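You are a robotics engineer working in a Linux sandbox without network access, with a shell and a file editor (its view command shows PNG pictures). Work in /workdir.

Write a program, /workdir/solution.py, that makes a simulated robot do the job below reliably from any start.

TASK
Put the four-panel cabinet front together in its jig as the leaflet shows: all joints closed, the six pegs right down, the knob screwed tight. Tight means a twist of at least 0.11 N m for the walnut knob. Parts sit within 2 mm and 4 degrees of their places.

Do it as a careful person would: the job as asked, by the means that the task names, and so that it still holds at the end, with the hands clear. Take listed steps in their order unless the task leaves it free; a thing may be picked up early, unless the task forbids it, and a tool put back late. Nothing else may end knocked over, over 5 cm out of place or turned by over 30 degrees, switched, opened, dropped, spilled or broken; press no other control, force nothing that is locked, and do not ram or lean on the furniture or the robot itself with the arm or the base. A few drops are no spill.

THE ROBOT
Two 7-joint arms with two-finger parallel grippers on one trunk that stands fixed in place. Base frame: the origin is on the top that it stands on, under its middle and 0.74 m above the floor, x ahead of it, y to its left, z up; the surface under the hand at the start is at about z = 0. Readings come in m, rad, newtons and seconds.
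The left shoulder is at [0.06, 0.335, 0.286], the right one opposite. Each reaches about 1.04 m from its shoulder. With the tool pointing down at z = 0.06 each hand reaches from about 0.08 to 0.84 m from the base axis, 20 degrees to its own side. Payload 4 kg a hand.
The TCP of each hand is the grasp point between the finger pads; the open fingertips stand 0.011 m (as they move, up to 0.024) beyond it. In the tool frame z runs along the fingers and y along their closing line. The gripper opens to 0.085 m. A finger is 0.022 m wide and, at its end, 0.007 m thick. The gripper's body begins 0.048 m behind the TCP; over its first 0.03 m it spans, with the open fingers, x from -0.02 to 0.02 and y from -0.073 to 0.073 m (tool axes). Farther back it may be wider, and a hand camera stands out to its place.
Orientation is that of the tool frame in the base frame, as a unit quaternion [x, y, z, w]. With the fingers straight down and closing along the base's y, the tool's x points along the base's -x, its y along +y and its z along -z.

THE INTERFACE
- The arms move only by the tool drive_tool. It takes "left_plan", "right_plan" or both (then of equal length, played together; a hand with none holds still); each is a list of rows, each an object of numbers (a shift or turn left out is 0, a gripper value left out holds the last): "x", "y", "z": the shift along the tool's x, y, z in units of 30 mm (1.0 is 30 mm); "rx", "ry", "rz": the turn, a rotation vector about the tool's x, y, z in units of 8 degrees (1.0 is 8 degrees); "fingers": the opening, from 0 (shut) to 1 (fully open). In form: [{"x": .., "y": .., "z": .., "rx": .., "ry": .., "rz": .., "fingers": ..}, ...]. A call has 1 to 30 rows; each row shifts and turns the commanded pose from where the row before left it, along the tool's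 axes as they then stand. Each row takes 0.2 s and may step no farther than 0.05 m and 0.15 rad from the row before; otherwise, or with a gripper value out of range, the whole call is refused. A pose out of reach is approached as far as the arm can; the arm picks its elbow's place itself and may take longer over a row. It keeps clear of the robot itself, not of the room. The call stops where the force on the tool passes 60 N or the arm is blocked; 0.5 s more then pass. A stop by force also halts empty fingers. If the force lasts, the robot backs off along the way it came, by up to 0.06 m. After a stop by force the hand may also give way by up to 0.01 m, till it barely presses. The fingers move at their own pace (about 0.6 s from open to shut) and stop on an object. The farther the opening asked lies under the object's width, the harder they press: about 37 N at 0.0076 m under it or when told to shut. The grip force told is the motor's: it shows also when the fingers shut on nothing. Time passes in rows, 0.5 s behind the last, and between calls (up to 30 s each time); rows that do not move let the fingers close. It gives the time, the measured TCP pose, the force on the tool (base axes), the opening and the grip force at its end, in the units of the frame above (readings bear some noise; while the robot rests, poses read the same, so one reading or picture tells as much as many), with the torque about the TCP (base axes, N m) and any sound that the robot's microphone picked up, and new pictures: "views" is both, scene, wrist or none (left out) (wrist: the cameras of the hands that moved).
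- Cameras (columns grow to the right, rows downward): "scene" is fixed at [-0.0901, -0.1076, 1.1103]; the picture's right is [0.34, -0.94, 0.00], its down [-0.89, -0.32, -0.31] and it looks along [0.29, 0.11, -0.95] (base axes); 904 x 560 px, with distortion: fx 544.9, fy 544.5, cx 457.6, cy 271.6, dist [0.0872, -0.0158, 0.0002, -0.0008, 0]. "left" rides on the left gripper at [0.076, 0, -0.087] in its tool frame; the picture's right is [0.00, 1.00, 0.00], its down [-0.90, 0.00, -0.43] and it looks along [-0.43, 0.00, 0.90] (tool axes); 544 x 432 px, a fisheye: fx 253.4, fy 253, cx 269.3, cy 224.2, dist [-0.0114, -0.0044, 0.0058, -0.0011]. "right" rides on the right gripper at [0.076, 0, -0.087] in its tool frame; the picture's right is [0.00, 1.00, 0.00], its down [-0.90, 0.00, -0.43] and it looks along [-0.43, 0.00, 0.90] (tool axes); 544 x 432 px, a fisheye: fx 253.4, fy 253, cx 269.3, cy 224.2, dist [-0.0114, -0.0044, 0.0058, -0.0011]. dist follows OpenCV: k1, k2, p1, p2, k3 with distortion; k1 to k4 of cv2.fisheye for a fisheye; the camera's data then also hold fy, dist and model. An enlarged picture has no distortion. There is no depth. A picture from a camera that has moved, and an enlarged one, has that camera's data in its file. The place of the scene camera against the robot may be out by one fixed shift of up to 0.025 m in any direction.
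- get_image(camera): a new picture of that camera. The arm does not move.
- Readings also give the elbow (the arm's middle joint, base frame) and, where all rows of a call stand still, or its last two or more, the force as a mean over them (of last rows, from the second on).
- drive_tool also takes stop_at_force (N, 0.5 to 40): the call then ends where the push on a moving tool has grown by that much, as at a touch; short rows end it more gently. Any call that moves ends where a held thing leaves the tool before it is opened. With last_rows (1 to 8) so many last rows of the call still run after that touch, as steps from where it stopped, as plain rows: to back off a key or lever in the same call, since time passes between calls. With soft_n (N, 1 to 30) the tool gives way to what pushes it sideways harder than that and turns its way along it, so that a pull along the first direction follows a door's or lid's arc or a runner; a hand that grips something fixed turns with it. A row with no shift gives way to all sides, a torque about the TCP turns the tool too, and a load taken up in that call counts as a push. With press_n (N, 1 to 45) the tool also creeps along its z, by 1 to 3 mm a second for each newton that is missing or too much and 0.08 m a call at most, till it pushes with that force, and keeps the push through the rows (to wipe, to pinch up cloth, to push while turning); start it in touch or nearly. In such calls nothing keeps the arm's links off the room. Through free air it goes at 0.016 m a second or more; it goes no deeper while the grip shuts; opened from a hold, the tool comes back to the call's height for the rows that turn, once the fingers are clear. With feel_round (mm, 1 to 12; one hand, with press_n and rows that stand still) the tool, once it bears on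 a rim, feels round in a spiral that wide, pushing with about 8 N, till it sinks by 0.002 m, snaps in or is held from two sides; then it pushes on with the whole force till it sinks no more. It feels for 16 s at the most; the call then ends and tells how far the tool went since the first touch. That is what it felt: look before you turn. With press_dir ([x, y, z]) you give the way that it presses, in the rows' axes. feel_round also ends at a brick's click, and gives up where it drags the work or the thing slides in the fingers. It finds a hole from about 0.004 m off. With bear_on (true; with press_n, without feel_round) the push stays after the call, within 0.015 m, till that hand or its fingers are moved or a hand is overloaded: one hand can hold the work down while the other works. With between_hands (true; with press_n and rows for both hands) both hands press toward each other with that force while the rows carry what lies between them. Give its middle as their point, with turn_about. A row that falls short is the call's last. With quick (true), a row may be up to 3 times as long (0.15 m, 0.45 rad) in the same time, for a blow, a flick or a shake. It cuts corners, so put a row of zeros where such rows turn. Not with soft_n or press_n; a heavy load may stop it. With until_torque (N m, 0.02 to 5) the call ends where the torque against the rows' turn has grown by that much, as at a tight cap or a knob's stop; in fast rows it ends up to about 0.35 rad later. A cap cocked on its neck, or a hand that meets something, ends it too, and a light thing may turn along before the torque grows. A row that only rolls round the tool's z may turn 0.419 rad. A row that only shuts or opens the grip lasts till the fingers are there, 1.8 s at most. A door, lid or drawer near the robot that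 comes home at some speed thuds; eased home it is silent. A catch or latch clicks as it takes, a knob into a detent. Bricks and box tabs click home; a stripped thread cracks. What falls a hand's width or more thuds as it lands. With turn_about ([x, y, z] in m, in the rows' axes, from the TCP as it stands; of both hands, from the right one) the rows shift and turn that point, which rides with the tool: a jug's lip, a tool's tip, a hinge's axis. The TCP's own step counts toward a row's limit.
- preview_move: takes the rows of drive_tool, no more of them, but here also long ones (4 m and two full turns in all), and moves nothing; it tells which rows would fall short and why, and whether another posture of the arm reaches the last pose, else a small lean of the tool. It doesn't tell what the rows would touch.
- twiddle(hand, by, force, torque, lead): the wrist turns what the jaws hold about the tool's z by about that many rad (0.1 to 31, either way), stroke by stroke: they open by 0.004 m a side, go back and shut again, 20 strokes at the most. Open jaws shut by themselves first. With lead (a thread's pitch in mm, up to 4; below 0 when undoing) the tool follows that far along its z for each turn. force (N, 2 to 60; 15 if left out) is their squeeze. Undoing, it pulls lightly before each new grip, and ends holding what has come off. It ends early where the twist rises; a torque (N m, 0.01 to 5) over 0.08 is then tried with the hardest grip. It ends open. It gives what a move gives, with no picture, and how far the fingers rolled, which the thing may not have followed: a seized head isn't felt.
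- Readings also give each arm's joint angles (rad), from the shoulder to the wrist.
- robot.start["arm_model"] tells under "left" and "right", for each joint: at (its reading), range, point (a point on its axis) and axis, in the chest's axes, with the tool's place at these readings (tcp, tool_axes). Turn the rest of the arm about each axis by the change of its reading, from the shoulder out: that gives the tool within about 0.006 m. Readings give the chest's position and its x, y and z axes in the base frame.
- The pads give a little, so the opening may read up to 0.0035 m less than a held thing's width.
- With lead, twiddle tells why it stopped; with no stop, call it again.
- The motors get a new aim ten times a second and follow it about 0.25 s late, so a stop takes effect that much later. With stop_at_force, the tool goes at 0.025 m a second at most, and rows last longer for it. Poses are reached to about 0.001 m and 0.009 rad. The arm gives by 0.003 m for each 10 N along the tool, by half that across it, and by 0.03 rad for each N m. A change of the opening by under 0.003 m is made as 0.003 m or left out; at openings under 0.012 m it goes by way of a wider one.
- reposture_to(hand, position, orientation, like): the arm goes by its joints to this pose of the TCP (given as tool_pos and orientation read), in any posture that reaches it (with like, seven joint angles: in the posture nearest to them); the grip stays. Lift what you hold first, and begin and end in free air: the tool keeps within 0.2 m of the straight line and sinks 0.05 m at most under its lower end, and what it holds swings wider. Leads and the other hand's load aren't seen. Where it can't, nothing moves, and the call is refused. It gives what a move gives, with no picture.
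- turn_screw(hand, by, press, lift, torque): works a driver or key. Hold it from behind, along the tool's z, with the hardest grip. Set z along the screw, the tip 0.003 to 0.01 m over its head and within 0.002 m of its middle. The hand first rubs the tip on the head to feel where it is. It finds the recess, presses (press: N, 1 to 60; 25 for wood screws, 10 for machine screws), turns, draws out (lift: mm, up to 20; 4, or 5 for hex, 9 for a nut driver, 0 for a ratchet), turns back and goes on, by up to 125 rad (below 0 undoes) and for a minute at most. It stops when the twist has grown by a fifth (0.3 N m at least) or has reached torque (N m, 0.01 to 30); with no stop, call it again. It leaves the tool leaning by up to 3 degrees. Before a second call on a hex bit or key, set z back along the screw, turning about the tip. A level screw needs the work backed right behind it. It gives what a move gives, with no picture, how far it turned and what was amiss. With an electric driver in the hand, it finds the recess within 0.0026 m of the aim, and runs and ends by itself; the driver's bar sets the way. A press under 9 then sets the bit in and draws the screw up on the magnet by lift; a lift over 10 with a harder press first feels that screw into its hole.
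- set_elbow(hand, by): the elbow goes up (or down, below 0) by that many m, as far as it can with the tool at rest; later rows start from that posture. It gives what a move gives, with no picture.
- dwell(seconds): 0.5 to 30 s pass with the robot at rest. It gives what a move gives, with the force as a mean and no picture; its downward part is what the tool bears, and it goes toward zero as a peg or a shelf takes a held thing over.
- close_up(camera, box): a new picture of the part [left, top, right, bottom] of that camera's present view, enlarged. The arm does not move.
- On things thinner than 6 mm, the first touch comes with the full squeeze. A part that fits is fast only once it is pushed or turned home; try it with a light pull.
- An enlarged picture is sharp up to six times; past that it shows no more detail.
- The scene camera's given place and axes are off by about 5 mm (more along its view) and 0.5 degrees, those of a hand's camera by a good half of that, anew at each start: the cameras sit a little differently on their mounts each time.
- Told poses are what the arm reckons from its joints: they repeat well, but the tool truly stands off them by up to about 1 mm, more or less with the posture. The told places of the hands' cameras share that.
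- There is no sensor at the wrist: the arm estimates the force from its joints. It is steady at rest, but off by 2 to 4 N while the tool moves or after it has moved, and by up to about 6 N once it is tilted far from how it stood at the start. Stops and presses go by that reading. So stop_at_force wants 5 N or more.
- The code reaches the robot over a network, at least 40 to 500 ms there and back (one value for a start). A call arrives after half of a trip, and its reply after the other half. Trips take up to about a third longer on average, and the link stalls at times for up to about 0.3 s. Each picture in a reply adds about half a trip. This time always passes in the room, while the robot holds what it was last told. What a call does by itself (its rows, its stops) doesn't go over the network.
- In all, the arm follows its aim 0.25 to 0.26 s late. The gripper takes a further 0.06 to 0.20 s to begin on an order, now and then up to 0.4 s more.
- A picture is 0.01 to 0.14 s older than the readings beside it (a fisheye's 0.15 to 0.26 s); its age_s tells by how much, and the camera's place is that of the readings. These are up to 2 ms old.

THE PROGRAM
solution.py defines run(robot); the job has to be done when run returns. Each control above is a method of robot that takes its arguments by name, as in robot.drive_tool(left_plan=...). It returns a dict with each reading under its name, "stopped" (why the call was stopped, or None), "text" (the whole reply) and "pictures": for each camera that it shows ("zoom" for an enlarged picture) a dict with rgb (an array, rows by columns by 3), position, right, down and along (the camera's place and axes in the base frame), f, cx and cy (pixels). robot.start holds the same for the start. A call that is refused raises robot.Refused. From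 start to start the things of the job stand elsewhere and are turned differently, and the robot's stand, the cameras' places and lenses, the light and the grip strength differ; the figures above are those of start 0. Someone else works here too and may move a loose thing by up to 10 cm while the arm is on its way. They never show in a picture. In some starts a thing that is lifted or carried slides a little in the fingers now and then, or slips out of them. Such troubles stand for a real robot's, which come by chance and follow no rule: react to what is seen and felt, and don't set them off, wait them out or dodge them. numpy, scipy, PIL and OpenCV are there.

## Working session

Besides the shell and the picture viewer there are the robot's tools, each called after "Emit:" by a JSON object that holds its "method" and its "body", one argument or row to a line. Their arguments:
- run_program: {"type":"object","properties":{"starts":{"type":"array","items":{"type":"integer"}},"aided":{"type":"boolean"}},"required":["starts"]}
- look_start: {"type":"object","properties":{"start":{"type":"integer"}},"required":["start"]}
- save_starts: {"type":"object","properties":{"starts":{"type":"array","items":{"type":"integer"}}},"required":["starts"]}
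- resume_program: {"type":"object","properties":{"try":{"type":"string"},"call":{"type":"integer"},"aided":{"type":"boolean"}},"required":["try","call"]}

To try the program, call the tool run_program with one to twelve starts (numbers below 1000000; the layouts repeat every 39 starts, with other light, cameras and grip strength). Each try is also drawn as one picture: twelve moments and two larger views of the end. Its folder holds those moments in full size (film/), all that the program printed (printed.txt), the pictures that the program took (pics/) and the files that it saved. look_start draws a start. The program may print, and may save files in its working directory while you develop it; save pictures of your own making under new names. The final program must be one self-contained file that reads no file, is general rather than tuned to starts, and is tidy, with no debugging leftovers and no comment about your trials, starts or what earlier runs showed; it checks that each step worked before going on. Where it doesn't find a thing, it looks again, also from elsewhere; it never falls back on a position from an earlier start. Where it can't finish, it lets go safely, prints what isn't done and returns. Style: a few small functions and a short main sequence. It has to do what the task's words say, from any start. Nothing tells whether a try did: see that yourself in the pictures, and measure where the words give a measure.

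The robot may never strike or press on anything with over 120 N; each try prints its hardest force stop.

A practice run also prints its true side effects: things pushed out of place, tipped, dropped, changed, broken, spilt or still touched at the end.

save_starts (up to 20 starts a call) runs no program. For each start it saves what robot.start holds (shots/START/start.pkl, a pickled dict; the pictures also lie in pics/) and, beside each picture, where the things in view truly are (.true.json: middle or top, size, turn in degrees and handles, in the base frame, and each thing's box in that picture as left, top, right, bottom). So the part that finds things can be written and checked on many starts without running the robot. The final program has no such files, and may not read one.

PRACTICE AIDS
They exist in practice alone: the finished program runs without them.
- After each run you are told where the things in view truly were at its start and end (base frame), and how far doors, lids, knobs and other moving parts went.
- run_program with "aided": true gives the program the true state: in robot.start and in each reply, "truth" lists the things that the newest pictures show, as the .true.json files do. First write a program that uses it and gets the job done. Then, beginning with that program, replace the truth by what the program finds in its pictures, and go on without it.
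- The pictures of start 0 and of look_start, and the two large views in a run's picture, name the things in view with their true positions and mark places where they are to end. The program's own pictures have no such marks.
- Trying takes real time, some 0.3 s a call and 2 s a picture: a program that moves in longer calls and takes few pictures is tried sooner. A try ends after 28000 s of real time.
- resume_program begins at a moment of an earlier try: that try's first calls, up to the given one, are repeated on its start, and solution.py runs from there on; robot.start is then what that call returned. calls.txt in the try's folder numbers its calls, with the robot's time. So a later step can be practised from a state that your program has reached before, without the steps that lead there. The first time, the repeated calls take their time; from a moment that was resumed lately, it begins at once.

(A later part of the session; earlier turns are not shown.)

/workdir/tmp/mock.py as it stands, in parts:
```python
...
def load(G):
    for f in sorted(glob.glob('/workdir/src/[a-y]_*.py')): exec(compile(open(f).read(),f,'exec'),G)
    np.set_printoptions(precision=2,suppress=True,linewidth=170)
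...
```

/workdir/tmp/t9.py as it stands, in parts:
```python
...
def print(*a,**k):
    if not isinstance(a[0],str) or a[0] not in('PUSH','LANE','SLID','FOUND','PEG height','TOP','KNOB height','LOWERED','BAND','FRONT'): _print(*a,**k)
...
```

```bash
cd /workdir; cat src/f_handle.py
```

```text
# ---------------------------------------------------------------- taking and setting down

# Where along a part the fingers may take it, and how high their tips may stand then, with a cost for each height.
ALONGS = {'stile': (0, 30, -30, 70, -70, 105, -105), 'rail': (0, 20, -20, 38, -38), 'muntin': (0, 25, -25),
          'panel': (0, 28, -28), 'fallen peg': (8, -8)}
TIPS = {'stile': {3.5: 0, 13.5: 5}, 'rail': {4: 0, 12: .1}, 'muntin': {3.5: 0, 13.5: 5}, 'panel': {3.5: 0},
        'peg': {27: 0}, 'knob': {11: 0}, 'fallen stile': {17: 0, 23: .1}, 'fallen rail': {17: 0, 23: .1},
        'fallen muntin': {14: 0}}


@dataclass(eq=False)
class Hold:
    """How an arm works on a part: the tool's pose in the part's frame, and the opening that it comes down with."""
    arm: Arm
    grip: np.ndarray
    opening: float


def width_of(part):
    return 2. * SHAPES[part.kind][0][1][1]


def grip_pose(width, along, tip, yaw, tilt):
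    """The tool's pose in a part's frame with the fingers' lowest corner at the height tip."""
    return pose(along, 0, tip + 11 * abs(np.sin(np.radians(tilt))), yaw, tilt) @ DOWN @ pose(z=-finger_reach(width))


def grips(part, tilts=TILTS, alongs=()):
    """The ways to take a part, each as (cost, grip, opening); the fingers open wider for one that was missed."""
    tips, width = TIPS.get(part.kind, {.5: 0}), width_of(part)
    choices = itertools.product(alongs or ALONGS.get(part.kind, (0,)), tips,
                                range(0, 360, 30 if part.kind in ROUND else 180), tilts, (10, 22)[:max(part.doubts, 1)])
    return [(abs(along) / 35 + abs(tilt) / 12 + (tilt < -20) + tips[tip] - play / 10,
             grip_pose(width, along, tip, yaw, tilt), width + play) for along, tip, yaw, tilt, play in choices]


def approach(tool):
    """The poses that lead down to a grip: hovering, just above it, and at it."""
    return [pose(z=26) @ tool @ pose(z=-74), pose(z=26) @ tool, tool]


def course(hold, frames):
    """The poses of a hand that comes down at the first of the frames, goes through them and leaves from the last."""
    tools = [frame @ hold.grip for frame in frames]
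    return approach(tools[0]) + (tools[1:] + approach(tools[-1])[1::-1] if tools[1:] else [])


def can_do(bench, part, hold, frames):
    """Whether the hand can come down on the part at the first of the frames and go with it through the others."""
    above, *work = course(hold, frames)
    boxes, balls = bench.things(but=part), hand_balls(hold.opening)
    fits = all(np.all(box_gaps(np.c_[carry(tool, balls[:, :3]), balls[:, 3]], boxes + bench.room()) > balls[:, 3] / 4)
               for tool in work[1:len(frames) + 1])
    return fits and reachable(bench, hold.arm, above, work, hold.opening, boxes)


def holds(bench, choices, frames):
    """The grips with either arm as (cost at these frames, hold), the cheapest first; none that has failed twice."""
    costed = [(cost + sum(awkwardness(bench, arm, frame @ grip) for frame in frames), Hold(arm, grip, opening))
              for cost, grip, opening in choices for arm in bench.arms]
    return sorted((pair for pair in costed if pair[0] < 190), key=lambda pair: pair[0])


def plan_work(bench, part, choices, frames):
    """The cheapest hold that goes with the part through the frames."""
    for _, hold in holds(bench, choices, frames[-1:]):
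        if can_do(bench, part, hold, frames):
            return hold
    raise Trouble(f'no hand can get at the {part.kind}')


def plan_carry(bench, part, goals, tilts=TILTS):
    """The cheapest (cost, hold, goal) that takes the part to one of the goals, or None."""
    choices = [(cost + awkwardness(bench, hold.arm, goal @ hold.grip), hold, goal)
               for cost, hold in holds(bench, grips(part, tilts), [part.frame]) for goal in goals]
    can_take = functools.cache(lambda hold: can_do(bench, part, hold, [part.frame]))
    return next(((cost, hold, goal) for cost, hold, goal in sorted(choices, key=lambda choice: choice[0])
                 if cost < 190 and can_take(hold) and can_do(bench, part, hold, [goal])), None)


def gaps_round(bench, part, frame, boxes=()):
    """The gaps round the foot of the part, if it lay at this frame, to the room and to the boxes or else all things."""
    columns = [box(pose(*arm.shoulder[:2]), (-45, 45), (-45, 45), (0, 300)) for arm in bench.arms]
    boxes = (boxes or bench.things(but=part)) + bench.room()[1:] + columns
    edge = carry(frame, outline(part.kind)[:, :3] * [1, 1, 0] + [0, 0, 6])
    return box_gaps(np.c_[edge, np.zeros(len(edge))], boxes)


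def free_spots(bench, part):
    """Frames on the bare bench where the part could lie for a while, the nearest to the jig first."""
    spots = grid(bench.jig.frame, (-200, 300), (-520, 520), 0, 40).reshape(-1, 3)
    for spot in sorted(spots, key=lambda spot: norm(spot - bench.jig.frame[:3, 3])):
        frames = (pose(*spot[:2], 0, yaw) for yaw in range(0, 360, 45))
        yield from (frame for frame in frames if gaps_round(bench, part, frame).min() > 25)


def takes(bench, part, frame, alongs=()):
    """The holds that can take the part if it lies at this frame, the cheapest first."""
    choices = holds(bench, grips(part, alongs=alongs), [frame])
    return (hold for _, hold in choices if can_do(bench, part, hold, [frame]))


def plan_detour(bench, part, goals, tilts=TILTS):
    """A (hold, spot) that takes the part to a spot from which another hold takes it to one of the goals."""
    possible = list(itertools.islice(takes(bench, part, part.frame), 4))
    for spot in free_spots(bench, part) if possible else ():
        hold = next((hold for hold in possible if can_do(bench, part, hold, [spot])), None)
        before, part.frame = part.frame, spot
        onward = hold and plan_carry(bench, part, goals, tilts[:1])
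        part.frame = before
        if onward:
            return hold, spot
    return None


def touches(part, height, alongs=(0,)):
    """The ways to set the shut fingers' lowest point at a height over a part's middle line, in the form of grips."""
    return [(abs(along) / 20 + abs(tilt) / 12,
             pose(along, 0, height, yaw, tilt) @ DOWN @ pose(9 * np.sign(tilt), 0, -finger_reach(0)), 0)
            for along in alongs for yaw in range(0, 360, 30) for tilt in TILTS]


def plan_drag(bench, part):
    """A (hold, frame): fingertips on the part that draw it, clear of the work, to where a hand can grip it."""
    def crowding(track, boxes=()):
        return [np.sum(gaps_round(bench, part, frame, boxes) < 5) for frame in track]

    def cost(track):
        return sum(crowding(track)) - min(gaps_round(bench, part, track[-1]).min(), 40)

    length, _, top = part.extent()
    firm = [b for other in [bench.jig] + bench.parts if other.fitted or other.kind in ('jig', 'rack')
            for b in other.boxes()]
    tracks = [[pose(*carry(pose(yaw=yaw), (share * distance, 0, 0))) @ part.frame for share in (0, .1, .4, .7, 1)]
              for distance in (25, 45, 70, 120) for yaw in range(0, 360, 30)]
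    tracks = [track for track in tracks if max(np.diff(crowding(track, firm))) <= 0]
    for track in sorted(tracks, key=cost):
        if all(any(takes(bench, part, frame)) for frame in track[3:]):
            for _, hold in holds(bench, touches(part, top + 2, (0, length / 2, -length / 2)), [part.frame]):
                if can_do(bench, part, hold, [part.frame, track[-1]]):
                    return hold, track[-1]
    raise Trouble(f'no hand can get at the {part.kind}')


def hover(bench, part, hold, frames):
    """Brings the hand over the first of the frames, ready for work at them."""
    above, *work = course(hold, frames)
    try:
        travel(bench, hold.arm, above, work, hold.opening, bench.things(but=part))
    except Trouble:
        hold.arm.mishaps += [frame @ hold.grip for frame in frames]
        raise


def check_place(bench, arm, part):
    """Measures the part from where the hand hovers; one that may lean is left to the fingers to confirm."""
    if not (measure(bench, look(bench, arm, part.corners()), part) or part.doubts > 1 or part.kind == 'fallen knob'):
        raise Lost(part, 'is not where it was thought to be')


def come_down(part, hold):
    """Takes the hovering hand down to the part."""
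    arm, (_, above, at) = hold.arm, approach(part.frame @ hold.grip)
    arrived = arm.drive(straight(arm.aim, above), hold.opening) and norm(between(above, arm.measured)[0]) < 6
    if not (arrived and arm.feel(at)):
        arm.mishaps.append(at)
        raise Lost(part, 'or something else was in the way of the fingers')


def take(part, hold):
    """Comes down on the part and shuts the fingers on it; one that may lean can be of another width."""
    arm = hold.arm
    come_down(part, hold)
    arm.set_fingers(0)
    less, more = (width_of(part) / 2, 7) if part.doubts > 1 else (4, 2)
    if not -less < arm.opening - width_of(part) < more:
        raise Lost(part, 'was not between the fingers')
    part.doubts = 0


def let_go(arm, opening):
    """Opens the fingers so far, takes the hand up from its work, and opens it wide."""
    way_up = approach(arm.aim)[1::-1]
    for _ in range(2):
        if arm.drive([arm.aim] + straight(arm.aim, *way_up), opening, opening, opening, 85):
            return


def go(arm, *stations):
    if not arm.drive(straight(arm.aim, *stations, step=25)) or arm.opening < 3:
        raise Trouble(f'the {arm.name} arm was stopped: {arm.reply["stopped"]}')


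def set_down(part, hold, goal):
    """Lowers the part, which is held over the goal, and lets it go."""
    go(hold.arm, pose(z=22) @ goal @ hold.grip)
    hold.arm.feel(goal @ hold.grip, force=15)
    part.frame = goal
    let_go(hold.arm, hold.opening)


def set_aside(bench, part, hold):
    """Puts the held part back, or else on a free spot of the bench."""
    go(hold.arm, pose(z=max(150 - hold.arm.aim[2, 3], 0)) @ hold.arm.aim)
    for spot in itertools.chain([part.frame], free_spots(bench, part)):
        if can_do(bench, part, hold, [spot]):
            hover(bench, part, hold, [spot])
            return set_down(part, hold, spot)


def check_held(part, arm):
    """A part that has slipped out of the fingers is to be sought under the hand."""
    if arm.opening < width_of(part) - 5 or 'left the tool' in (arm.reply['stopped'] or ''):
        part.frame = pose(*arm.measured[:2, 3])
        raise Lost(part, 'slipped out of the fingers')


@contextlib.contextmanager
def carrying(bench, part, hold):
    """Watches over a part in the air, and sets it aside after trouble."""
    arm, (length, width, height) = hold.arm, part.extent()
    middles = [(x, 0, height / 2) for x in np.linspace(width - length, length - width, int(length / 12) + 1)]
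    arm.load = [(*middle, min(width, 16)) for middle in carry(inv(hold.grip), middles)]
    try:
        yield
    except Trouble:
        check_held(part, arm)
        with contextlib.suppress(Trouble):
            set_aside(bench, part, hold)
        check_held(part, arm)
        raise
    finally:
        arm.load = []


def bring(bench, part, hold, goal):
    """Takes the part from where it lies and holds it high over the goal."""
    hover(bench, part, hold, [part.frame])
    check_place(bench, hold.arm, part)
    take(part, hold)
    part.seat = None
    with carrying(bench, part, hold):
        go(hold.arm, *approach(hold.arm.aim)[1::-1])
        hover(bench, part, hold, [goal])


def shift(bench, part, hold, goal):
    """Takes the part from where it lies and sets it down at the goal."""
    bring(bench, part, hold, goal)
    with carrying(bench, part, hold):
        set_down(part, hold, goal)


def drag(bench, part):
    """Draws the part along under the fingertips, feeling for its top first; it has to be found again after that."""
    part.doubts = 0
    hold, end = plan_drag(bench, part)
    arm, step = hold.arm, (end - part.frame)[:2, 3]
    hover(bench, part, hold, [part.frame, end])
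    measure(bench, look(bench, arm, part.corners()), part)
    arm.set_fingers(0)
    arm.feel(*approach(pose(z=-7) @ part.frame @ hold.grip)[1:], force=10)
    arm.drive(straight(arm.aim, pose(*step) @ arm.aim, step=6), press_n=12, press_dir=(-arm.aim[2, :3]).tolist())
    arm.aim = arm.measured
    let_go(arm, 0)
    part.frame, part.seat = end, None
    raise Lost(part, 'had to be drawn clear')


def plan_fetch(bench, part, goals, tilts=TILTS):
    """The (hold, goal) that carries the part to one of the goals, after moving it to a better spot if need be."""
    plan = plan_carry(bench, part, goals, tilts)
    if plan is None:
        detour = plan_detour(bench, part, goals, tilts)
        if detour is None:
            drag(bench, part)
        shift(bench, part, *detour)
        plan = plan_carry(bench, part, goals, tilts)
    if plan is None:
        raise Trouble(f'no hand can carry the {part.kind} to its place')
    return plan[1:]


def handiest(bench, parts, goals):
    """Of parts that are alike, one that is on its way or has gone astray, or else the easiest to carry to the goals."""
    begun = [part for part in parts if part.seat] + [part for part in parts if part.doubts]
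    return begun[0] if begun else min(parts, key=lambda part: (plan_carry(bench, part, goals) or [np.inf])[0])
```

```bash
cd /workdir; cat src/f_recover.py src/g_assemble.py
```

```text
# ---------------------------------------------------------------- what has fallen or was moved

def find_on_top(bench, views, part, height=53.):
    """Seeks a part on top of the work: all pictures have to show its wood there, and not just the work behind."""
    material, points = MATERIAL[part.kind], grid(pose(), MAP_X, MAP_Y, height, MAP_STEP)
    layers = np.array([material_maps(bench, [view], height)[material] for view in views])
    hull, over_jig = np.where(layers == 0, 1, layers).min(0), covered(bench.jig, 30)
    alike = [b for other in bench.parts if other.fitted and MATERIAL.get(other.kind) == material for b in other.boxes()]
    behind = [crossed(view.camera[:3, 3], 2 * points[over_jig] - view.camera[:3, 3], alike) for view in views]
    hull[over_jig] *= np.where(np.all(behind | (layers[:, over_jig] == 0), axis=0) & (hull[over_jig] > 0), 0, 1)
    score, frame = best_match(np.where(over_jig, hull, -1), part.kind)
    print('ONTOP', score, frame[:2, 3], yaw_of(frame))  # dev
    if score > .4:
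        part.frame, part.name = pose(z=ground(bench, part, frame[:3, 3])) @ frame, ''
    return score > .4


def relocate(bench, part):
    """Seeks a lost part: near its last place, over the whole bench, on top of the work, and at last half hidden."""
    place = part.frame[:3, 3]
    near = look_at(bench, place[None], [place + (x, y, 340) for x, y in ((0, 0), (80, 0), (80, 100), (80, -100))], None)
    views = [near] if near else []
    for shift in 0, 50:
        if views and find_parts(bench, views, [part]):
            return
        views += [view for arm in bench.arms for view in survey(bench, arm, shift)]
    if find_parts(bench, views, [part]) or find_on_top(bench, views, part):
        return
    if not any(find_parts(bench, views[:count], [part], least) for least in (.35, .25) for count in (1, None)):
        raise Lost(part, 'is not to be found')


def knob_has_fallen(view, knob):
    """Whether the picture shows the knob's screw hole, or its foot beside its head, which turns its frame."""
    points = square(pose(*knob.frame[:3, 3]), 30, .5, 15)
    bright, warm, _ = view.colours(points)
    wood = cv2.GaussianBlur(warm, (0, 0), 2) > view.arm.tint + .1
    out = norm(points - points[60, 60], axis=-1)
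    depth = cv2.distanceTransform((wood | (out < 7)).astype(np.uint8), cv2.DIST_L2, 5) * (out < 9)
    head = points[depth > depth.max() - 4].mean(0)
    out = norm(points - head, axis=-1)
    foot = points[wood & (out > 16.5) & (out < 22)]
    print('KNOBFOOT', len(foot), np.median(bright[out < 1.5]) - np.median(bright[out < 7]))  # dev
    if 80 < len(foot) < 400:
        x, y, _ = head - foot.mean(0)
        knob.frame = pose(*head[:2], knob.frame[2, 3], np.degrees(np.arctan2(y, x))) @ pose(-4)
        return True
    return np.median(bright[out < 1.5]) < np.median(bright[out < 7]) - .3


def lies_on_side(bench, view, part, flat):
    """Whether the picture shows the part in its fallen shape; a muntin tells it only by a groove on top."""
    if part.kind == 'fallen knob':
        return knob_has_fallen(view, part)
    if part.kind == 'fallen muntin':
        return measure(bench, view, part) and shows_groove(view, part.frame @ pose(0, -10, 22))
    return part.kind in SHAPES and not flat and measure(bench, view, part)


def lies_face_down(view, part):
    """Whether a panel shows no end of its raised field, or a stile no peg holes. The other parts have no face."""
    if part.kind == 'panel':
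        ends = np.array([view.colours(grid(part.frame, (x - 3.5, x + 3.5), (-8, 8), 17, .5))[0].mean(1)
                         for x in (-30.5, 30.5)])
        print('FACE', np.abs(ends[:, 3:] - ends[:, :-3]).max())  # dev
        return np.abs(ends[:, 3:] - ends[:, :-3]).max() < .12
    if part.kind == 'stile':
        bright = [view.colours(square(part.frame @ pose(x), 11, .5, 20))[0].ravel() for x, _, _ in HOLES['stile']]
        print('FACE', np.median(bright, axis=1) - np.percentile(bright, 5, axis=1))  # dev
        return np.median(np.median(bright, axis=1) - np.percentile(bright, 5, axis=1)) < .3
    return False


def lies_free(bench, part):
    return part.frame[2, 3] <= BOARD + 1 and gaps_round(bench, part, part.frame).min() > 3


def lay_aside(bench, part, spots, tilts=TILTS):
    """Takes the part to one of a choice of the spots, other than where it lies."""
    spots = (spot for spot in spots if norm(spot[:2, 3] - part.frame[:2, 3]) > 50)
    shift(bench, part, *plan_fetch(bench, part, list(itertools.islice(spots, 0, 500, 11)), tilts))


def meeting(part, arm, angle):
    """A part's frame in the air before the trunk, rolled by half the angle so that the arm has it from its own side."""
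    return rigid(MEETINGS[angle], (-arm.side * np.radians(angle / 2), 0, 0)) @ pose(z=-part.extent()[2] / 2)


def withdraw(hold):
    arm = hold.arm
    arm.drive([arm.aim] * 3 + straight(arm.aim, arm.aim @ pose(z=-90), step=25), hold.opening)


def take_over(bench, part, arm):
    """Grips, by its free end, a part that the other hand holds out; returns the hold."""
    for _, grip, opening in sorted(grips(part, alongs=(28, -28)), key=lambda choice: choice[0]):
        tool = part.frame @ grip
        with contextlib.suppress(NoWay):
            move(bench, arm, tool @ pose(z=-80), [tool], opening)
            arm.set_fingers(opening)
            if arm.feel(tool):
                arm.set_fingers(0)
            if abs(arm.opening - width_of(part)) < 4:
                return Hold(arm, grip, opening)
            withdraw(Hold(arm, grip, opening))
            break
    raise Trouble(f'the {arm.name} hand could not take the {part.kind} over')


def hand_over(bench, part, angle):
    """Turns a part about its length by passing it from hand to hand; one that lies badly is only laid aside."""
    choices = ((hold, meeting(part, hold.arm, angle) @ pose(yaw=yaw))
               for hold in takes(bench, part, part.frame, (28, -28)) for yaw in (0, 180))
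    giver, goal = next(((hold, goal) for hold, goal in choices if can_do(bench, part, hold, [goal])), (None, None))
    if giver is None or not lies_free(bench, part):
        return lay_aside(bench, part, free_spots(bench, part))
    turned, arm = Part(part.kind.split()[-1], doubts=2), bench.other(giver.arm)
    turned.frame = meeting(turned, arm, angle)
    bring(bench, part, giver, goal)
    with carrying(bench, part, giver):
        go(giver.arm, goal @ giver.grip)
        taker = take_over(bench, turned, arm)
    withdraw(giver)
    part.kind = turned.kind
    part.frame = next((spot for spot in free_spots(bench, part) if can_do(bench, part, taker, [spot])), part.frame)
    with carrying(bench, part, taker):
        hover(bench, part, taker, [part.frame])
        return set_down(part, taker, part.frame)


def set_right(bench, view, part, flat):
    """Works on a part that has fallen over, that leans or that was missed twice. False if there is no need."""
    kind, part.kind = part.kind, 'fallen ' + part.kind
    try:
        fallen = lies_on_side(bench, view, part, flat)
        if fallen and kind == 'knob':
            stood_up = pose(z=15, tilt=-78) @ pose(z=-15)
            lay_aside(bench, part, (spot @ stood_up for spot in free_spots(bench, part)), (39, -39))
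        elif fallen:
            hand_over(bench, part, 90)
    finally:
        part.kind = kind
    if fallen:
        return True
    part.doubts += not flat
    propped = kind == 'stile' and lies_free(bench, part)  # by its stud, if it is not flat
    if (flat or propped) and lies_face_down(view, part):
        hand_over(bench, part, 180)
    elif part.doubts > 4:
        drag(bench, part)
    elif part.doubts > 1:
        find_parts(bench, [look(bench, view.arm)], [part])
        lay_aside(bench, part, free_spots(bench, part))
    else:
        return False
    return True


def recover(bench, part):
    """Finds a lost part again and, unless it is well on its way home, sees to it that it lies flat and free."""
    in_front = part.fitted or part.name == 'set peg' or on_stud(bench, part)
    if in_front and (front_has_moved(bench) or part.fitted):
        return push_front(bench)
    part.doubts += 1
    if part.kind in PEGS:
        return find_pegs(bench)
    for _ in range(5):
        relocate(bench, part)
        view = look_down_on(bench, part)
        flat = view and measure(bench, view, part)
        on_its_way = on_stud(bench, part) or part.seat and progress(bench, part) > part.seat.entry + 15
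        if not view or on_its_way or not set_right(bench, view, part, flat):
            return None
        print('SET RIGHT', part.kind)  # dev
        part.doubts = 1
    raise Lost(part, 'does not lie right')


# ---------------------------------------------------------------- the frame and its panels

@dataclass
class Seat:
    """A part's lane in the jig, and its stages along the jig's x."""
    name: str
    y: float
    yaw: float
    entry: float  # where it is set down
    release: float  # as far as the fingers can slide it
    push: float  # where the push aims
    home: float

    def frame(self, jig, x, aside=0., turn=0.):
        return jig @ pose(x, self.y + aside, BOARD, self.yaw + turn)


# Parts that have a stop are pushed towards a point beyond it. Muntins and outer panels float in their grooves.
SEATS = [Seat('plain stile', 0, 90, 70, 92, 126, 110),
         Seat('middle rail', 0, 0, 12, 51, 57, 41),
         Seat('end rail', 114, 180, 12, 51, 57, 41), Seat('end rail', -114, 0, 12, 51, 57, 41),
         Seat('panel', 57, 90, -65, 48, 89, 73), Seat('panel', -57, 90, -65, 48, 89, 73),
         Seat('muntin', 57, 90, -50, 14, 41.5, 41), Seat('muntin', -57, 90, -50, 14, 41.5, 41),
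         Seat('panel', 57, 90, -65, -16, 8.5, 9), Seat('panel', -57, 90, -65, -16, 8.5, 9),
         Seat('knob stile', 0, -90, -60, -50, -12, -28)]

# Parts that fill their gaps go in askew, as (x, aside, turn): one corner first, then along that side of the gap
# until the other corner is in as well. A panel first eases the middle rail aside with its inner corner.
ASKEW = {'plain stile': ((78, -3, 0), (85.5, -3, -2.5), (85.5, 3, -2.5), (91, 2.5, 0)),
         'muntin': ((-30, 0, 0), (-28, -2, -4), (-22.5, -2, -4), (-22.5, 3, -4), (-17.5, 2, -1)),
         'panel': ((-66, 2, 6), (-60, 2, 6), (-60, -5, 6), (-66, -2, 3),
                   (-66, -2, -6), (-60, -2, -6), (-60, 5, -6), (-55, 1, 0))}


def entries(bench, seat):
    """The frames in which a part may be set down before its lane; an end rail keeps off the side block there."""
    aside = -5 * np.sign(seat.y) * (seat.name == 'end rail')
    turns = (0, 180) if seat.name in ('middle rail', 'panel', 'muntin') else (0,)
    return [seat.frame(bench.jig.frame, seat.entry, aside, turn) for turn in turns]


def way_in(seat, jig):
    """The frames that a held part goes through into the mouth of its lane."""
    stations, out = ((seat.entry + 3, 0, 0), *ASKEW.get(seat.name, ())), np.sign(seat.y) or 1
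    return [seat.frame(jig, x, aside * out, turn * out) for x, aside, turn in stations]


def progress(bench, part):
    """The jig's x of a part that was set down before its lane; minus infinity if it was not, or is out of the lane."""
    seat = part.seat
    for turn in range(len(entries(bench, seat)) if seat else 0):
        frame = part.frame @ pose(yaw=180 * turn)
        in_jig = inv(bench.jig.frame) @ frame
        (x, y), askew = in_jig[:2, 3], wrapped(yaw_of(in_jig) - seat.yaw)
        if abs(y - seat.y) < 12 and seat.entry - 20 < x < seat.home + 5 and abs(askew) < 10:
            part.frame = frame
            return x
    return -np.inf


def advance(hold, seat, goal, force):
    """Moves the hand along the lane towards the x of goal; what sticks early is worked from side to side."""
    arm = hold.arm

    def reached():
        return (inv(arm.jig) @ arm.measured @ inv(hold.grip))[0, 3]

    def feel(*stations):
        return arm.feel(*(seat.frame(arm.jig, *station) @ hold.grip for station in stations), force=force, step=3)

    if not feel((goal, 0)) and reached() < min(goal, seat.home) - 5:
        print('WIGGLE at', reached())  # dev
        feel(*((reached() + ahead, aside) for ahead, aside in ((2, 0), (3, -3.5), (4, 3.5), (5, 0))), (goal, 0))
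    return reached()


def slide_in(bench, part, seat):
    """Grips the part that lies before its lane and slides it in as far as the fingers have room; returns the arm."""
    floats = part.kind not in HOLES
    frames = [part.frame, *way_in(seat, bench.jig.frame), seat.frame(bench.jig.frame, min(seat.release, seat.home))]
    hold = plan_work(bench, part, grips(part, alongs=(0,) * floats), frames)
    arm = hold.arm
    hover(bench, part, hold, frames)
    check_place(bench, arm, part)
    take(part, hold)
    if arm.feel(*(frame @ hold.grip for frame in way_in(seat, arm.jig)), force=15, step=3):
        if floats:
            # Only when it lies loose on the board is its tongue level with the grooves.
            arm.set_fingers(arm.opening + 4)
        advance(hold, seat, seat.release, 16)
    reached = arm.measured @ inv(hold.grip)
    part.frame = pose(*reached[:2, 3], BOARD, yaw_of(reached))
    let_go(arm, hold.opening)
    print('SLID', seat.name, (inv(arm.jig) @ reached)[:3, 3])  # dev
    if progress(bench, part) < min(seat.release, seat.home) - 5:
        raise Trouble(f'the {seat.name} caught on its way in')
    return arm


def push_home(bench, part, seat):
    """Pushes the part along its lane with shut fingers; returns the arm."""
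    back = part.extent()[int(part.kind != 'rail')] + (11.5 if part.kind in ('panel', 'rail') else 12.3)
    pushes = [(abs(tilt) / 12, inv(pose(yaw=seat.yaw)) @ pose(-back) @ grip_pose(0, 0, 3.5, yaw, tilt), 0)
              for yaw in (90, -90) for tilt in TILTS[:5]]
    start = progress(bench, part) - 8
    frames = [seat.frame(bench.jig.frame, x) for x in (start, seat.home)]
    hold = plan_work(bench, part, pushes, frames)
    arm = hold.arm
    hover(bench, part, hold, frames)
    part.frame = seat.frame(arm.jig, start)
    come_down(part, hold)
    reached = advance(hold, seat, seat.push, 20)
    print('PUSH', seat.name, 'reached', round(reached - seat.home, 2))  # dev
    part.frame = seat.frame(arm.jig, min(reached, seat.home))
    back_off = seat.frame(arm.jig, reached - 4) @ hold.grip
    arm.drive(straight(arm.aim, back_off, pose(z=26) @ back_off, pose(35) @ approach(back_off)[0]), 0, 0, 0, 85)
    return arm


def short_of_home(bench, arm, part, seat):
    """How far a picture shows the rear edge of a part in its lane to be short of home."""
    view = look(bench, arm, part.corners())
    edges = np.c_[outline(part.kind), np.ones(len(outline(part.kind)))]
    along = carry(inv(arm.jig) @ part.frame, edges[:, :3])[:, 0]
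    edges = edges[(along < along.min() + 1) & (edges[:, 3:5] @ part.frame[0, :2] < -.9)]
    edges = edges[view.sees(carry(part.frame, edges[:, :3]))]
    frames = np.array([pose(x) @ part.frame for x in np.arange(-6, 6, .1)])
    scores = contrasts(view, frames, edges, .6).mean(1)
    print('REAR', seat.name, round(scores.max(), 1), round(carry(inv(arm.jig), frames[np.argmax(scores), :3, 3])[0] - seat.home, 2), len(edges))  # dev
    if not scores.max() > 2:
        raise Lost(part, 'is not in its lane')
    part.frame = frames[np.argmax(scores)]
    return seat.home - carry(inv(arm.jig), part.frame[:3, 3])[0]


def close_up_joints(bench, part, seat):
    if short_of_home(bench, push_home(bench, part, seat), part, seat) > 3.5:
        raise Trouble(f'the {seat.name} did not go home')


def lead_in(bench, peg, short):
    """Leads the front by a peg in between the corner blocks; takes and returns how far it is short of home."""
    seat, hole = SEATS[0], pose(*HOLES['stile'][1][:2], PEG_FOOT - BOARD)
    stations = (seat.home - short, 0), (68, -3), (88, -3), (88, 3), (100, 2)
    frames = [seat.frame(bench.jig.frame, *station) @ hole for station in stations]
    peg.frame = frames[0]
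    hold = plan_work(bench, peg, grips(peg, TILTS[:3]), frames)
    arm = hold.arm
    hover(bench, peg, hold, frames)
    check_place(bench, arm, peg)
    take(peg, hold)
    arm.feel(*(seat.frame(arm.jig, *station) @ hole @ hold.grip for station in stations[1:]), force=25, step=3)
    reached = (inv(arm.jig) @ arm.measured @ inv(hole @ hold.grip))[0, 3]
    peg.frame = seat.frame(arm.jig, seat.home) @ hole
    let_go(arm, hold.opening)
    return seat.home - reached


def push_front(bench):
    """Pushes the whole front up against the fence; if it lies far back, it would catch unless it is led in first."""
    stile, seat, hole = bench.named('knob stile'), SEATS[-1], carry(bench.named('plain stile').frame, HOLES['stile'][1])
    short = seat.home - progress(bench, stile)
    for peg in bench.parts:
        if short > 9 and peg.kind == 'peg' and peg.fitted and norm(peg.frame[:3, 3] - hole) < 70:
            stile.frame = seat.frame(bench.jig.frame, seat.home - lead_in(bench, peg, short))
    close_up_joints(bench, stile, seat)


def front_has_moved(bench):
    """Looks whether the knob stile, and the front with it, has been drawn back along the jig."""
    stile, seat, jig = bench.named('knob stile'), SEATS[-1], bench.jig.frame
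    before = stile.frame
    relocate(bench, stile)
    x = carry(inv(jig), stile.frame[:3, 3])[0]
    print('FRONT', x)  # dev
    moved = seat.entry - 20 < x < seat.home - 6
    stile.name, stile.frame = seat.name, seat.frame(jig, x) if moved else before
    return moved


def install(bench, seat):
    """Fetches a part for the seat, unless one is already on its way there, and works it home."""
    identify(bench)
    part = handiest(bench, bench.loose(seat.name), entries(bench, seat))
    if progress(bench, part) == -np.inf:
        shift(bench, part, *plan_fetch(bench, part, entries(bench, seat)))
        part.seat = seat
    arm = slide_in(bench, part, seat) if progress(bench, part) < min(seat.release, seat.home) - 5 else None
    if not (arm and part.kind == 'rail' and short_of_home(bench, arm, part, seat) < 1.5):
        close_up_joints(bench, part, seat)
    part.fitted = True
```

```bash
cd /workdir; cat src/h_fasten.py src/z_main.py; cat dev_p.py; cat tmp/t66.py
```

```text
# ---------------------------------------------------------------- the pegs and the knob

def upright(part, place):
    """Frames that stand a round part at a place, turned any way; for a fallen peg, on either end."""
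    ends = [pose(0, 0, 21, 0, tilt) @ pose(z=-4) for tilt in (90, -90)] if part.kind == 'fallen peg' else [pose()]
    return [pose(*place, yaw) @ end for yaw in range(0, 360, 30) for end in ends]


def on_stud(bench, part):
    return part.kind == 'knob' and norm((part.frame[:3, 3] - carry(bench.named('knob stile').frame, STUD))[:2]) < 6


def bring_over(bench, part, place, foot, find, tilts):
    """Fetches a round part and holds it over the hole or stud that find sees near the place; returns (hold, goal)."""
    hold, goal = plan_fetch(bench, part, upright(part, (*place[:2], foot)), tilts)
    bring(bench, part, hold, goal)
    with carrying(bench, part, hold):
        found, clearness = find(look(bench, hold.arm, around(place, 14)), place)
        print('FOUND', found - place, clearness)  # dev
        if clearness < .3:
            raise Lost(bench.named('knob stile'), 'and the rest of the front are not where they were')
    return hold, pose(*(found - place)[:2]) @ goal


def lower_onto(hold, goal, force):
    """Lowers the held part towards the goal until it touches; returns how far above the goal it has stayed."""
    down = goal @ hold.grip
    go(hold.arm, pose(z=26) @ down)
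    hold.arm.feel(pose(z=-1) @ down, force=force, step=1.5)
    print('LOWERED', hold.arm.measured[2, 3] - down[2, 3])  # dev
    return hold.arm.measured[2, 3] - down[2, 3]


def press_down(bench, part, force):
    """Presses on a round part's top with shut fingers; returns how far that stands above where it should."""
    hold = plan_work(bench, part, touches(part, part.extent()[2] + 18), [part.frame])
    arm, down = hold.arm, pose(z=-18) @ part.frame @ hold.grip
    hover(bench, part, hold, [part.frame])
    look(bench, arm, around(part.corners(), 25))  # dev
    come_down(part, hold)
    arm.feel(pose(z=-14) @ down, force=force, step=2)
    height = arm.measured[2, 3] - down[2, 3]
    print('TOP', part.kind, height)  # dev
    let_go(arm, 0)
    if height < -4:
        raise Lost(part, 'does not stand in its place')
    return height


def set_peg(bench, peg, hole):
    """Sets the peg into the hole, trying all round if it lands on the rim. False, and put back, if it sinks nowhere."""
    if peg.kind == 'fallen peg' and not lies_free(bench, peg):
        lay_aside(bench, peg, free_spots(bench, peg))  # a peg that lies aslant would stand aslant in the fingers
    tilts = (45, -45) if peg.kind == 'fallen peg' else TILTS[:5]
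    hold, goal = bring_over(bench, peg, hole, PEG_FOOT, find_hole, tilts)
    with carrying(bench, peg, hold):
        for offset in (0, 0), (3, 0), (-3, 0), (0, 3), (0, -3):
            if lower_onto(hold, pose(*offset) @ goal, 12) < 8:
                break
        else:
            set_aside(bench, peg, hold)
            return False
    peg.kind, peg.name, peg.frame = 'peg', 'set peg', pose(*(goal @ pose(z=4))[:2, 3], PEG_FOOT)
    let_go(hold.arm, hold.opening)
    return True


def drive_peg(bench, hole):
    pegs = bench.loose(*PEGS)
    peg = min(pegs, key=lambda peg: (not peg.name, not peg.doubts, norm(peg.frame[:3, 3] - hole)))
    if not (peg.name or set_peg(bench, peg, hole)) or press_down(bench, peg, 15) > 3:
        push_front(bench)
        raise Trouble('a peg did not go right down')
    peg.fitted = True


def screw_knob(bench):
    """Sets the knob on its stud, screws it on until the twist has risen well past tight, and feels that it is down."""
    knob, stud = bench.named('knob'), carry(bench.named('knob stile').frame, STUD)
    if on_stud(bench, knob):
        knob.frame = pose(*stud)
        hold = plan_work(bench, knob, grips(knob, TILTS[:1]), [knob.frame])
        hover(bench, knob, hold, [knob.frame])
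        take(knob, hold)
    else:
        hold, goal = bring_over(bench, knob, stud, stud[2], find_stud, TILTS[:1])
        with carrying(bench, knob, hold):
            lower_onto(hold, goal, 6)
        knob.frame = goal
    arm = hold.arm
    for _ in range(3):
        arm.order('twiddle', hand=arm.name, by=22, force=20, torque=.18, lead=1)
        arm.aim, stop = arm.measured, arm.reply['stopped'] or ''
        print('KNOB height', (arm.measured - knob.frame @ hold.grip)[2, 3], stop)  # dev
        look(bench, arm, around(stud, 25))  # dev
        if stop:
            break
    let_go(arm, hold.opening)
    if press_down(bench, knob, 12) > 3 or 'rose to the torque' not in stop:
        raise Trouble('the knob is not tight')
    knob.fitted = True


# ---------------------------------------------------------------- the job

def look_round(bench):
    """Finds all the parts, and how the hands' cameras sit."""
    views = []
    for arm in bench.arms[::-1]:
        views += survey(bench, arm)
        calibrate(bench, arm)
    for view in views:
        view.camera = view.tool @ view.arm.mount
    counts = {'stile': 2, 'rail': 3, 'muntin': 2, 'panel': 4, 'rack': 1, 'knob': 1}
    bench.parts = [Part(kind) for kind, count in counts.items() for _ in range(count)]
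    if not find_parts(bench, views, bench.parts):
        views += [view for arm in bench.arms for view in survey(bench, arm, 50)]
        if not find_parts(bench, views, bench.parts, .4):
            raise Trouble('not all the parts are to be found')
    bench.parts += [Part('peg', bench.named('rack').frame) for _ in range(6)]
    find_pegs(bench)


def clear_hands(bench):
    """Lets go of whatever a hand still holds, lowering it first until it rests, and takes the hands up."""
    for arm in bench.arms:
        if 3 < arm.opening < 60 and arm.reply[arm.name + '_grasp_force'] > 5:
            arm.feel(pose(z=30 - arm.aim[2, 3]) @ arm.aim)
        if arm.opening < 80 or arm.aim[2, 3] < 85:
            let_go(arm, arm.opening + 10)


def persist(bench, step, *details):
    """Does a step; where it goes wrong, lets go, seeks what is lost and starts over."""
    lost = None
    for arm in bench.arms:
        arm.mishaps.clear()
    for tries_left in reversed(range(12)):
        try:
            if lost:
                recover(bench, lost)
            return step(bench, *details)
        except Trouble as trouble:
            clear_hands(bench)
            if not tries_left:
                raise
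            print(f'{trouble}; trying again')
            lost = trouble.part if isinstance(trouble, Lost) else None


def assemble(bench):
    for seat in SEATS:
        persist(bench, install, seat)
    for name in ('plain stile', 'knob stile'):
        for hole in carry(bench.named(name).frame, HOLES['stile']):
            persist(bench, drive_peg, hole)
    persist(bench, screw_knob)
    persist(bench, push_front)
    for arm in bench.arms:
        persist(bench, park, arm)


def run(robot):
    bench = Bench(robot, [Arm(robot, name) for name in ('left', 'right')])
    try:
        views = [View(bench, arm, robot.start['pictures'][arm.name]) for arm in bench.arms]
        bench.jig = find_jig(bench, views)
        bench.leaflet = find_leaflet(bench, views)
        persist(bench, look_round)
        assemble(bench)
        print('The cabinet front is together.')
    except Trouble as trouble:
        left = [part.name or part.kind for part in bench.parts if not part.fitted and part.kind != 'rack']
        print(f'Not done, because {trouble}. Not fitted: {", ".join(left) or "nothing"}.')

# ---- peg drops on purpose over the front
RNG = np.random.default_rng(int(time.time() * 7) % 100000)
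LEFT = [2]
_bring, _drive2 = bring, Arm.drive
def bring(bench, part, hold, goal):
    DEV['drop'] = part.kind == 'peg' and LEFT[0] and RNG.random() < .4 and not part.doubts
    try: _bring(bench, part, hold, goal)
    finally: DEV['drop'] = False
def _dr2(self, poses, *opening, **k):
    if DEV.get('drop') and self.load and inspect.stack()[1].function == 'move' and len(poses) > 2:
        DEV['drop'] = False; LEFT[0] -= 1
        n = min(len(poses) - 1 - RNG.integers(0, len(poses) // 2 + 1), 28)
        _drive2(self, poses[:n + 1])
        self.set_fingers(85)
        print('DROPPED ON PURPOSE peg', self.measured[:3, 3])
        self.reply['stopped'] = 'left the tool'
        return False
    return _drive2(self, poses, *opening, **k)
Arm.drive = _dr2
exec(open('tmp/t60.py').read().split("if __name__=='__main__':\n    b=")[0])
R=pickle.load(open('tmp/rec1.pkl','rb'))+pickle.load(open('tmp/rec2.pkl','rb'))
robot,b=setup(0);A={a.name[0]:a for a in b.arms}
lim=np.array(robot.start['arm_model']['left']['range']);_print(lim.T)
for r in R:
    p=r['path'];r['m']=np.minimum(p-lim[:,0],lim[:,1]-p).min(0);r['step']=np.abs(np.diff(p,axis=0)).max()
for r in sorted(R,key=lambda r:-r['dq']):
    if r['dq']>.06: _print(r['run'][2:],r['line'][:7],r['arm'],'dq',r['dq'],'n',len(r['path'])-1,'m',r['m'],'step %.2f'%r['step'],r['path'][0],r['path'][-1])
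G=[r for r in R if r['dq']<=.06]
_print(len(G));_print(np.percentile([r['m'] for r in G],[0,.1,.5,1,5],axis=0));_print(np.percentile([r['step'] for r in G],[90,99,99.9,100]))
```

```bash
cd /workdir; OMP_NUM_THREADS=1 python3 tmp/t66.py 2>&1 | cut -c1-260 | head -50
```

```text
[[-3.05 -2.2  -3.05  0.03 -3.05 -2.04 -3.05]
 [ 3.05  2.2   3.05  2.53  3.05  2.04  3.05]]
6_start256    177  r dq 0.58 n 14 m [1.53 1.77 2.15 0.27 2.94 0.99 0.73] step 0.26 [ 1.53  0.43  0.79  2.26  0.03  0.87 -2.32] [ 0.25 -0.09  0.91  1.71  0.11  1.06 -0.1 ]
6_start402    107  l dq 0.52 n 10 m [2.08 1.8  2.52 0.41 2.77 1.28 1.68] step 0.25 [ 0.42  0.4  -0.31  2.    0.17  0.76 -0.83] [-0.97  0.37 -0.54  2.12  0.28  0.72  1.37]
6_start236    112  l dq 0.49 n 9 m [2.29 1.68 2.66 0.68 2.79 1.19 2.09] step 0.21 [-0.27  0.52 -0.4   1.83  0.26  0.84  0.82] [ 0.77  0.45 -0.15  1.85  0.09  0.85 -0.96]
6_start406    239  r dq 0.48 n 14 m [2.18 1.84 2.68 0.32 2.72 0.99 0.35] step 0.32 [ 0.88  0.36 -0.01  2.21  0.34  0.95 -2.71] [-0.35 -0.05  0.37  1.7   0.02  1.05 -0.02]
6_start405    299  l dq 0.36 n 13 m [1.51 1.72 2.39 0.27 2.67 1.19 0.81] step 0.25 [-0.12  0.28  0.49  2.26 -0.22  0.64  0.39] [ 1.55  0.48  0.67  1.94 -0.39  0.85 -2.24]
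6_start421    108  l dq 0.33 n 12 m [2.16 1.83 3.01 0.27 3.04 1.29 1.19] step 0.24 [ 0.66  0.37 -0.    2.01  0.    0.75 -0.66] [-0.9   0.23 -0.03  2.26  0.01  0.65  1.86]
5_start340    132  l dq 0.23 n 10 m [2.48 1.58 2.78 0.45 2.86 1.11 2.07] step 0.21 [-0.48  0.62 -0.28  1.62  0.2   0.94  0.98] [ 0.57  0.32 -0.15  2.08  0.07  0.75 -0.76]
6_start411    337  l dq 0.19 n 12 m [1.58 1.7  2.51 0.62 2.73 1.2  0.72] step 0.21 [-0.04  0.5   0.18  1.85 -0.12  0.81  0.19] [ 1.47  0.47  0.54  1.91 -0.32  0.84 -2.33]
5_start312    113  r dq 0.16 n 4 m [1.7  1.63 2.8  0.55 2.38 1.14 1.19] step 0.23 [ 1.35  0.48  0.03  1.98  0.68  0.69 -1.86] [ 0.79  0.57 -0.26  1.69  0.18  0.91 -1.12]
5_start345    251  r dq 0.14 n 6 m [2.48 1.54 2.93 0.12 2.5  1.49 0.16] step 0.02 [-0.55  0.56 -0.08  2.4  -0.51  0.55  2.84] [-0.58  0.66 -0.12  2.41 -0.55  0.45  2.9 ]
6_start256    317  l dq 0.13 n 28 m [1.92 1.51 2.12 0.32 2.62 0.8  0.22] step 0.21 [ 0.76  0.39 -0.79  2.21  0.44  0.69 -0.39] [ 1.14  0.69 -0.11  1.44  0.08  1.02 -2.84]
5_start344    282  r dq 0.12 n 2 m [2.28 1.49 2.31 0.59 2.56 0.83 3.02] step 0.26 [ 0.78  0.71 -0.66  1.61  0.49  1.21 -0.02] [ 0.54  0.53 -0.74  1.94  0.47  0.85  0.04]
6_start409    322  r dq 0.12 n 4 m [1.96 1.29 2.58 0.69 2.69 0.48 2.88] step 0.22 [ 1.09  0.91 -0.35  1.16  0.36  1.56  0.11] [ 0.78  0.52 -0.47  1.84  0.31  0.85  0.18]
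6_start421    277  r dq 0.11 n 6 m [1.98 1.55 2.9  0.12 2.4  1.51 0.21] step 0.02 [ 1.04  0.56  0.1   2.4   0.61  0.53 -2.78] [ 1.07  0.65  0.15  2.41  0.66  0.43 -2.84]
6_start421     96  l dq 0.1 n 9 m [2.42 1.66 2.8  0.45 2.88 1.21 2.1 ] step 0.21 [-0.43  0.54 -0.26  1.79  0.18  0.83  0.95] [ 0.63  0.34 -0.1   2.08  0.05  0.73 -0.76]
6_start406    237  r dq 0.09 n 5 m [2.17 1.59 2.96 0.17 2.57 1.41 0.22] step 0.02 [ 0.87  0.53  0.07  2.35  0.45  0.63 -2.79] [ 0.89  0.6   0.09  2.36  0.48  0.55 -2.83]
6_start406    339  l dq 0.09 n 25 m [1.67 1.41 1.94 0.74 2.63 0.88 2.43] step 0.21 [ 1.39  0.79  0.43  1.28 -0.32  1.14  0.62] [ 0.58 -0.28  0.91  1.79  0.37  1.12 -0.37]
6_start411    316  l dq 0.08 n 4 m [2.2  1.68 2.3  0.23 2.81 1.19 2.53] step 0.22 [ 0.26  0.42 -0.75  2.3   0.13  0.17  0.53] [ 0.85  0.52 -0.38  1.82  0.25  0.85  0.22]
5_start347    424  r dq 0.07 n 7 m [2.41 1.65 2.5  0.63 2.77 0.89 2.72] step 0.16 [ 0.59 -0.36  0.43  1.9   0.29  1.16 -0.33] [ 0.38  0.55  0.46  1.67 -0.28  0.99  0.18]
6_start256    295  r dq 0.07 n 28 m [2.23 1.67 2.26 0.38 2.46 0.91 3.02] step 0.05 [ 0.38  0.53 -0.79  2.15  0.59  1.13 -0.01] [-0.82 -0.03 -0.08  1.68 -0.01  1.05  0.01]
4534
[[1.28 0.85 1.67 0.12 1.94 0.15 0.2 ]
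 [1.36 0.91 1.73 0.12 2.   0.17 0.25]
 [1.53 1.   2.07 0.12 2.08 0.49 0.4 ]
 [1.62 1.09 2.08 0.12 2.15 0.59 0.59]
 [1.88 1.28 2.21 0.16 2.28 0.82 1.55]]
[0.13 0.19 0.27 0.36]
```

```bash
cd /workdir; cat > tmp/t67.py <<'E'
import pickle,numpy as np
np.set_printoptions(precision=2,suppress=True,linewidth=200)
R=pickle.load(open('tmp/rec1.pkl','rb'))+pickle.load(open('tmp/rec2.pkl','rb'))
for r in R: r['s']=np.abs(np.diff(r['path'],axis=0)).max(0)
for r in sorted(R,key=lambda r:-r['s'].max())[:60]:
    print(r['run'][2:],r['line'][:7],r['dq'],len(r['path'])-1,r['s'])
E
python3 tmp/t67.py
```

```text
5_start340    310  0.01 8 [0.07 0.17 0.02 0.36 0.01 0.18 0.06]
6_start406    239  0.48 14 [0.19 0.05 0.04 0.06 0.04 0.01 0.32]
5_start339    287  0.01 8 [0.07 0.15 0.02 0.32 0.03 0.16 0.08]
5_start317    287  0.01 9 [0.08 0.14 0.01 0.31 0.03 0.14 0.09]
5_start337    256  0.05 2 [0.16 0.12 0.07 0.3  0.   0.27 0.01]
5_start340    346  0.01 2 [0.08 0.15 0.05 0.27 0.04 0.25 0.03]
6_start405    251  0.03 2 [0.18 0.11 0.07 0.27 0.   0.26 0.03]
5_start349    288  0.02 4 [0.26 0.04 0.21 0.17 0.08 0.22 0.16]
6_start256    177  0.58 14 [0.2  0.04 0.04 0.06 0.06 0.02 0.26]
5_start344    282  0.12 2 [0.16 0.12 0.06 0.26 0.01 0.25 0.05]
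6_start405    299  0.36 13 [0.15 0.02 0.02 0.03 0.02 0.02 0.25]
5_start347    397  0.06 16 [0.1  0.17 0.17 0.07 0.23 0.03 0.25]
5_start349    263  0.06 2 [0.23 0.06 0.11 0.13 0.16 0.16 0.25]
6_start402    107  0.52 10 [0.16 0.   0.03 0.01 0.01 0.01 0.25]
6_start399    270  0.04 2 [0.19 0.12 0.07 0.24 0.02 0.24 0.08]
6_start421    108  0.33 12 [0.15 0.01 0.01 0.02 0.   0.01 0.24]
5_start342    351  0.01 2 [0.05 0.14 0.03 0.23 0.04 0.21 0.04]
5_start350    292  0.01 11 [0.1  0.14 0.04 0.23 0.06 0.14 0.06]
5_start350    243  0.03 5 [0.21 0.01 0.08 0.02 0.03 0.04 0.23]
5_start312    113  0.16 4 [0.17 0.03 0.09 0.09 0.16 0.08 0.23]
5_start342    343  0.02 2 [0.1  0.13 0.02 0.23 0.04 0.2  0.11]
6_start409    322  0.12 4 [0.1  0.12 0.05 0.22 0.02 0.22 0.03]
5_start345    284  0.01 4 [0.14 0.08 0.08 0.22 0.01 0.19 0.05]
6_start399    295  0.01 2 [0.22 0.15 0.08 0.22 0.02 0.22 0.1 ]
6_start321    311  0.02 2 [0.21 0.15 0.07 0.21 0.02 0.22 0.1 ]
6_start411    316  0.08 4 [0.21 0.03 0.17 0.15 0.04 0.22 0.1 ]
6_start411    337  0.19 12 [0.13 0.   0.03 0.01 0.02 0.   0.21]
6_start406    339  0.09 25 [0.1  0.12 0.11 0.03 0.19 0.03 0.21]
5_start349    284  0.02 7 [0.21 0.05 0.11 0.12 0.03 0.07 0.07]
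6_start256    317  0.13 28 [0.15 0.11 0.1  0.1  0.18 0.21 0.19]
5_start340    132  0.23 10 [0.12 0.04 0.02 0.05 0.02 0.02 0.21]
6_start236    112  0.49 9 [0.12 0.01 0.03 0.   0.02 0.   0.21]
5_start345    232  0.06 2 [0.17 0.08 0.07 0.17 0.03 0.21 0.08]
5_start342    221  0.05 2 [0.1  0.09 0.05 0.19 0.02 0.21 0.03]
6_start421     96  0.1 9 [0.13 0.02 0.02 0.03 0.02 0.01 0.21]
5_start350    317  0.01 11 [0.1  0.   0.04 0.   0.02 0.   0.2 ]
5_start347    117  0.05 2 [0.14 0.1  0.05 0.16 0.07 0.2  0.12]
6_start408    227  0.04 12 [0.14 0.01 0.01 0.02 0.01 0.01 0.2 ]
5_start349    259  0.01 6 [0.18 0.05 0.07 0.09 0.06 0.03 0.2 ]
6_start402    237  0.01 6 [0.06 0.12 0.03 0.19 0.03 0.2  0.02]
5_start339    291  0.01 2 [0.13 0.07 0.07 0.15 0.06 0.2  0.1 ]
6_start402    310  0.01 13 [0.09 0.01 0.02 0.01 0.01 0.   0.2 ]
5_start342     95  0.01 16 [0.11 0.05 0.02 0.1  0.03 0.13 0.2 ]
6_start399    320  0.01 2 [0.2  0.09 0.06 0.11 0.05 0.07 0.14]
5_start347    277  0.02 8 [0.07 0.09 0.05 0.2  0.03 0.13 0.05]
6_start399    135  0.01 32 [0.13 0.09 0.13 0.07 0.1  0.19 0.2 ]
5_start312    141  0.02 8 [0.14 0.01 0.02 0.03 0.01 0.02 0.2 ]
5_start317    312  0.02 12 [0.1  0.01 0.03 0.   0.02 0.   0.19]
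6_start321    446  0.01 2 [0.09 0.19 0.04 0.11 0.09 0.09 0.12]
6_start411     94  0.0 12 [0.13 0.04 0.06 0.09 0.05 0.04 0.19]
5_start349    287  0.01 4 [0.19 0.1  0.17 0.01 0.01 0.13 0.02]
6_start421    152  0.02 8 [0.19 0.09 0.04 0.11 0.05 0.09 0.04]
5_start337    279  0.02 8 [0.09 0.09 0.03 0.19 0.02 0.08 0.05]
6_start411    312  0.02 10 [0.08 0.08 0.05 0.19 0.02 0.1  0.04]
6_start399    195  0.01 2 [0.18 0.11 0.1  0.19 0.1  0.19 0.12]
6_start321    336  0.01 2 [0.19 0.09 0.06 0.11 0.05 0.07 0.14]
5_start312    293  0.01 4 [0.09 0.1  0.04 0.16 0.03 0.19 0.05]
5_start312    216  0.02 8 [0.06 0.1  0.02 0.19 0.04 0.08 0.03]
5_start337    304  0.01 12 [0.09 0.   0.03 0.   0.02 0.   0.19]
6_start236    173  0.02 2 [0.07 0.1  0.11 0.05 0.19 0.11 0.17]
```

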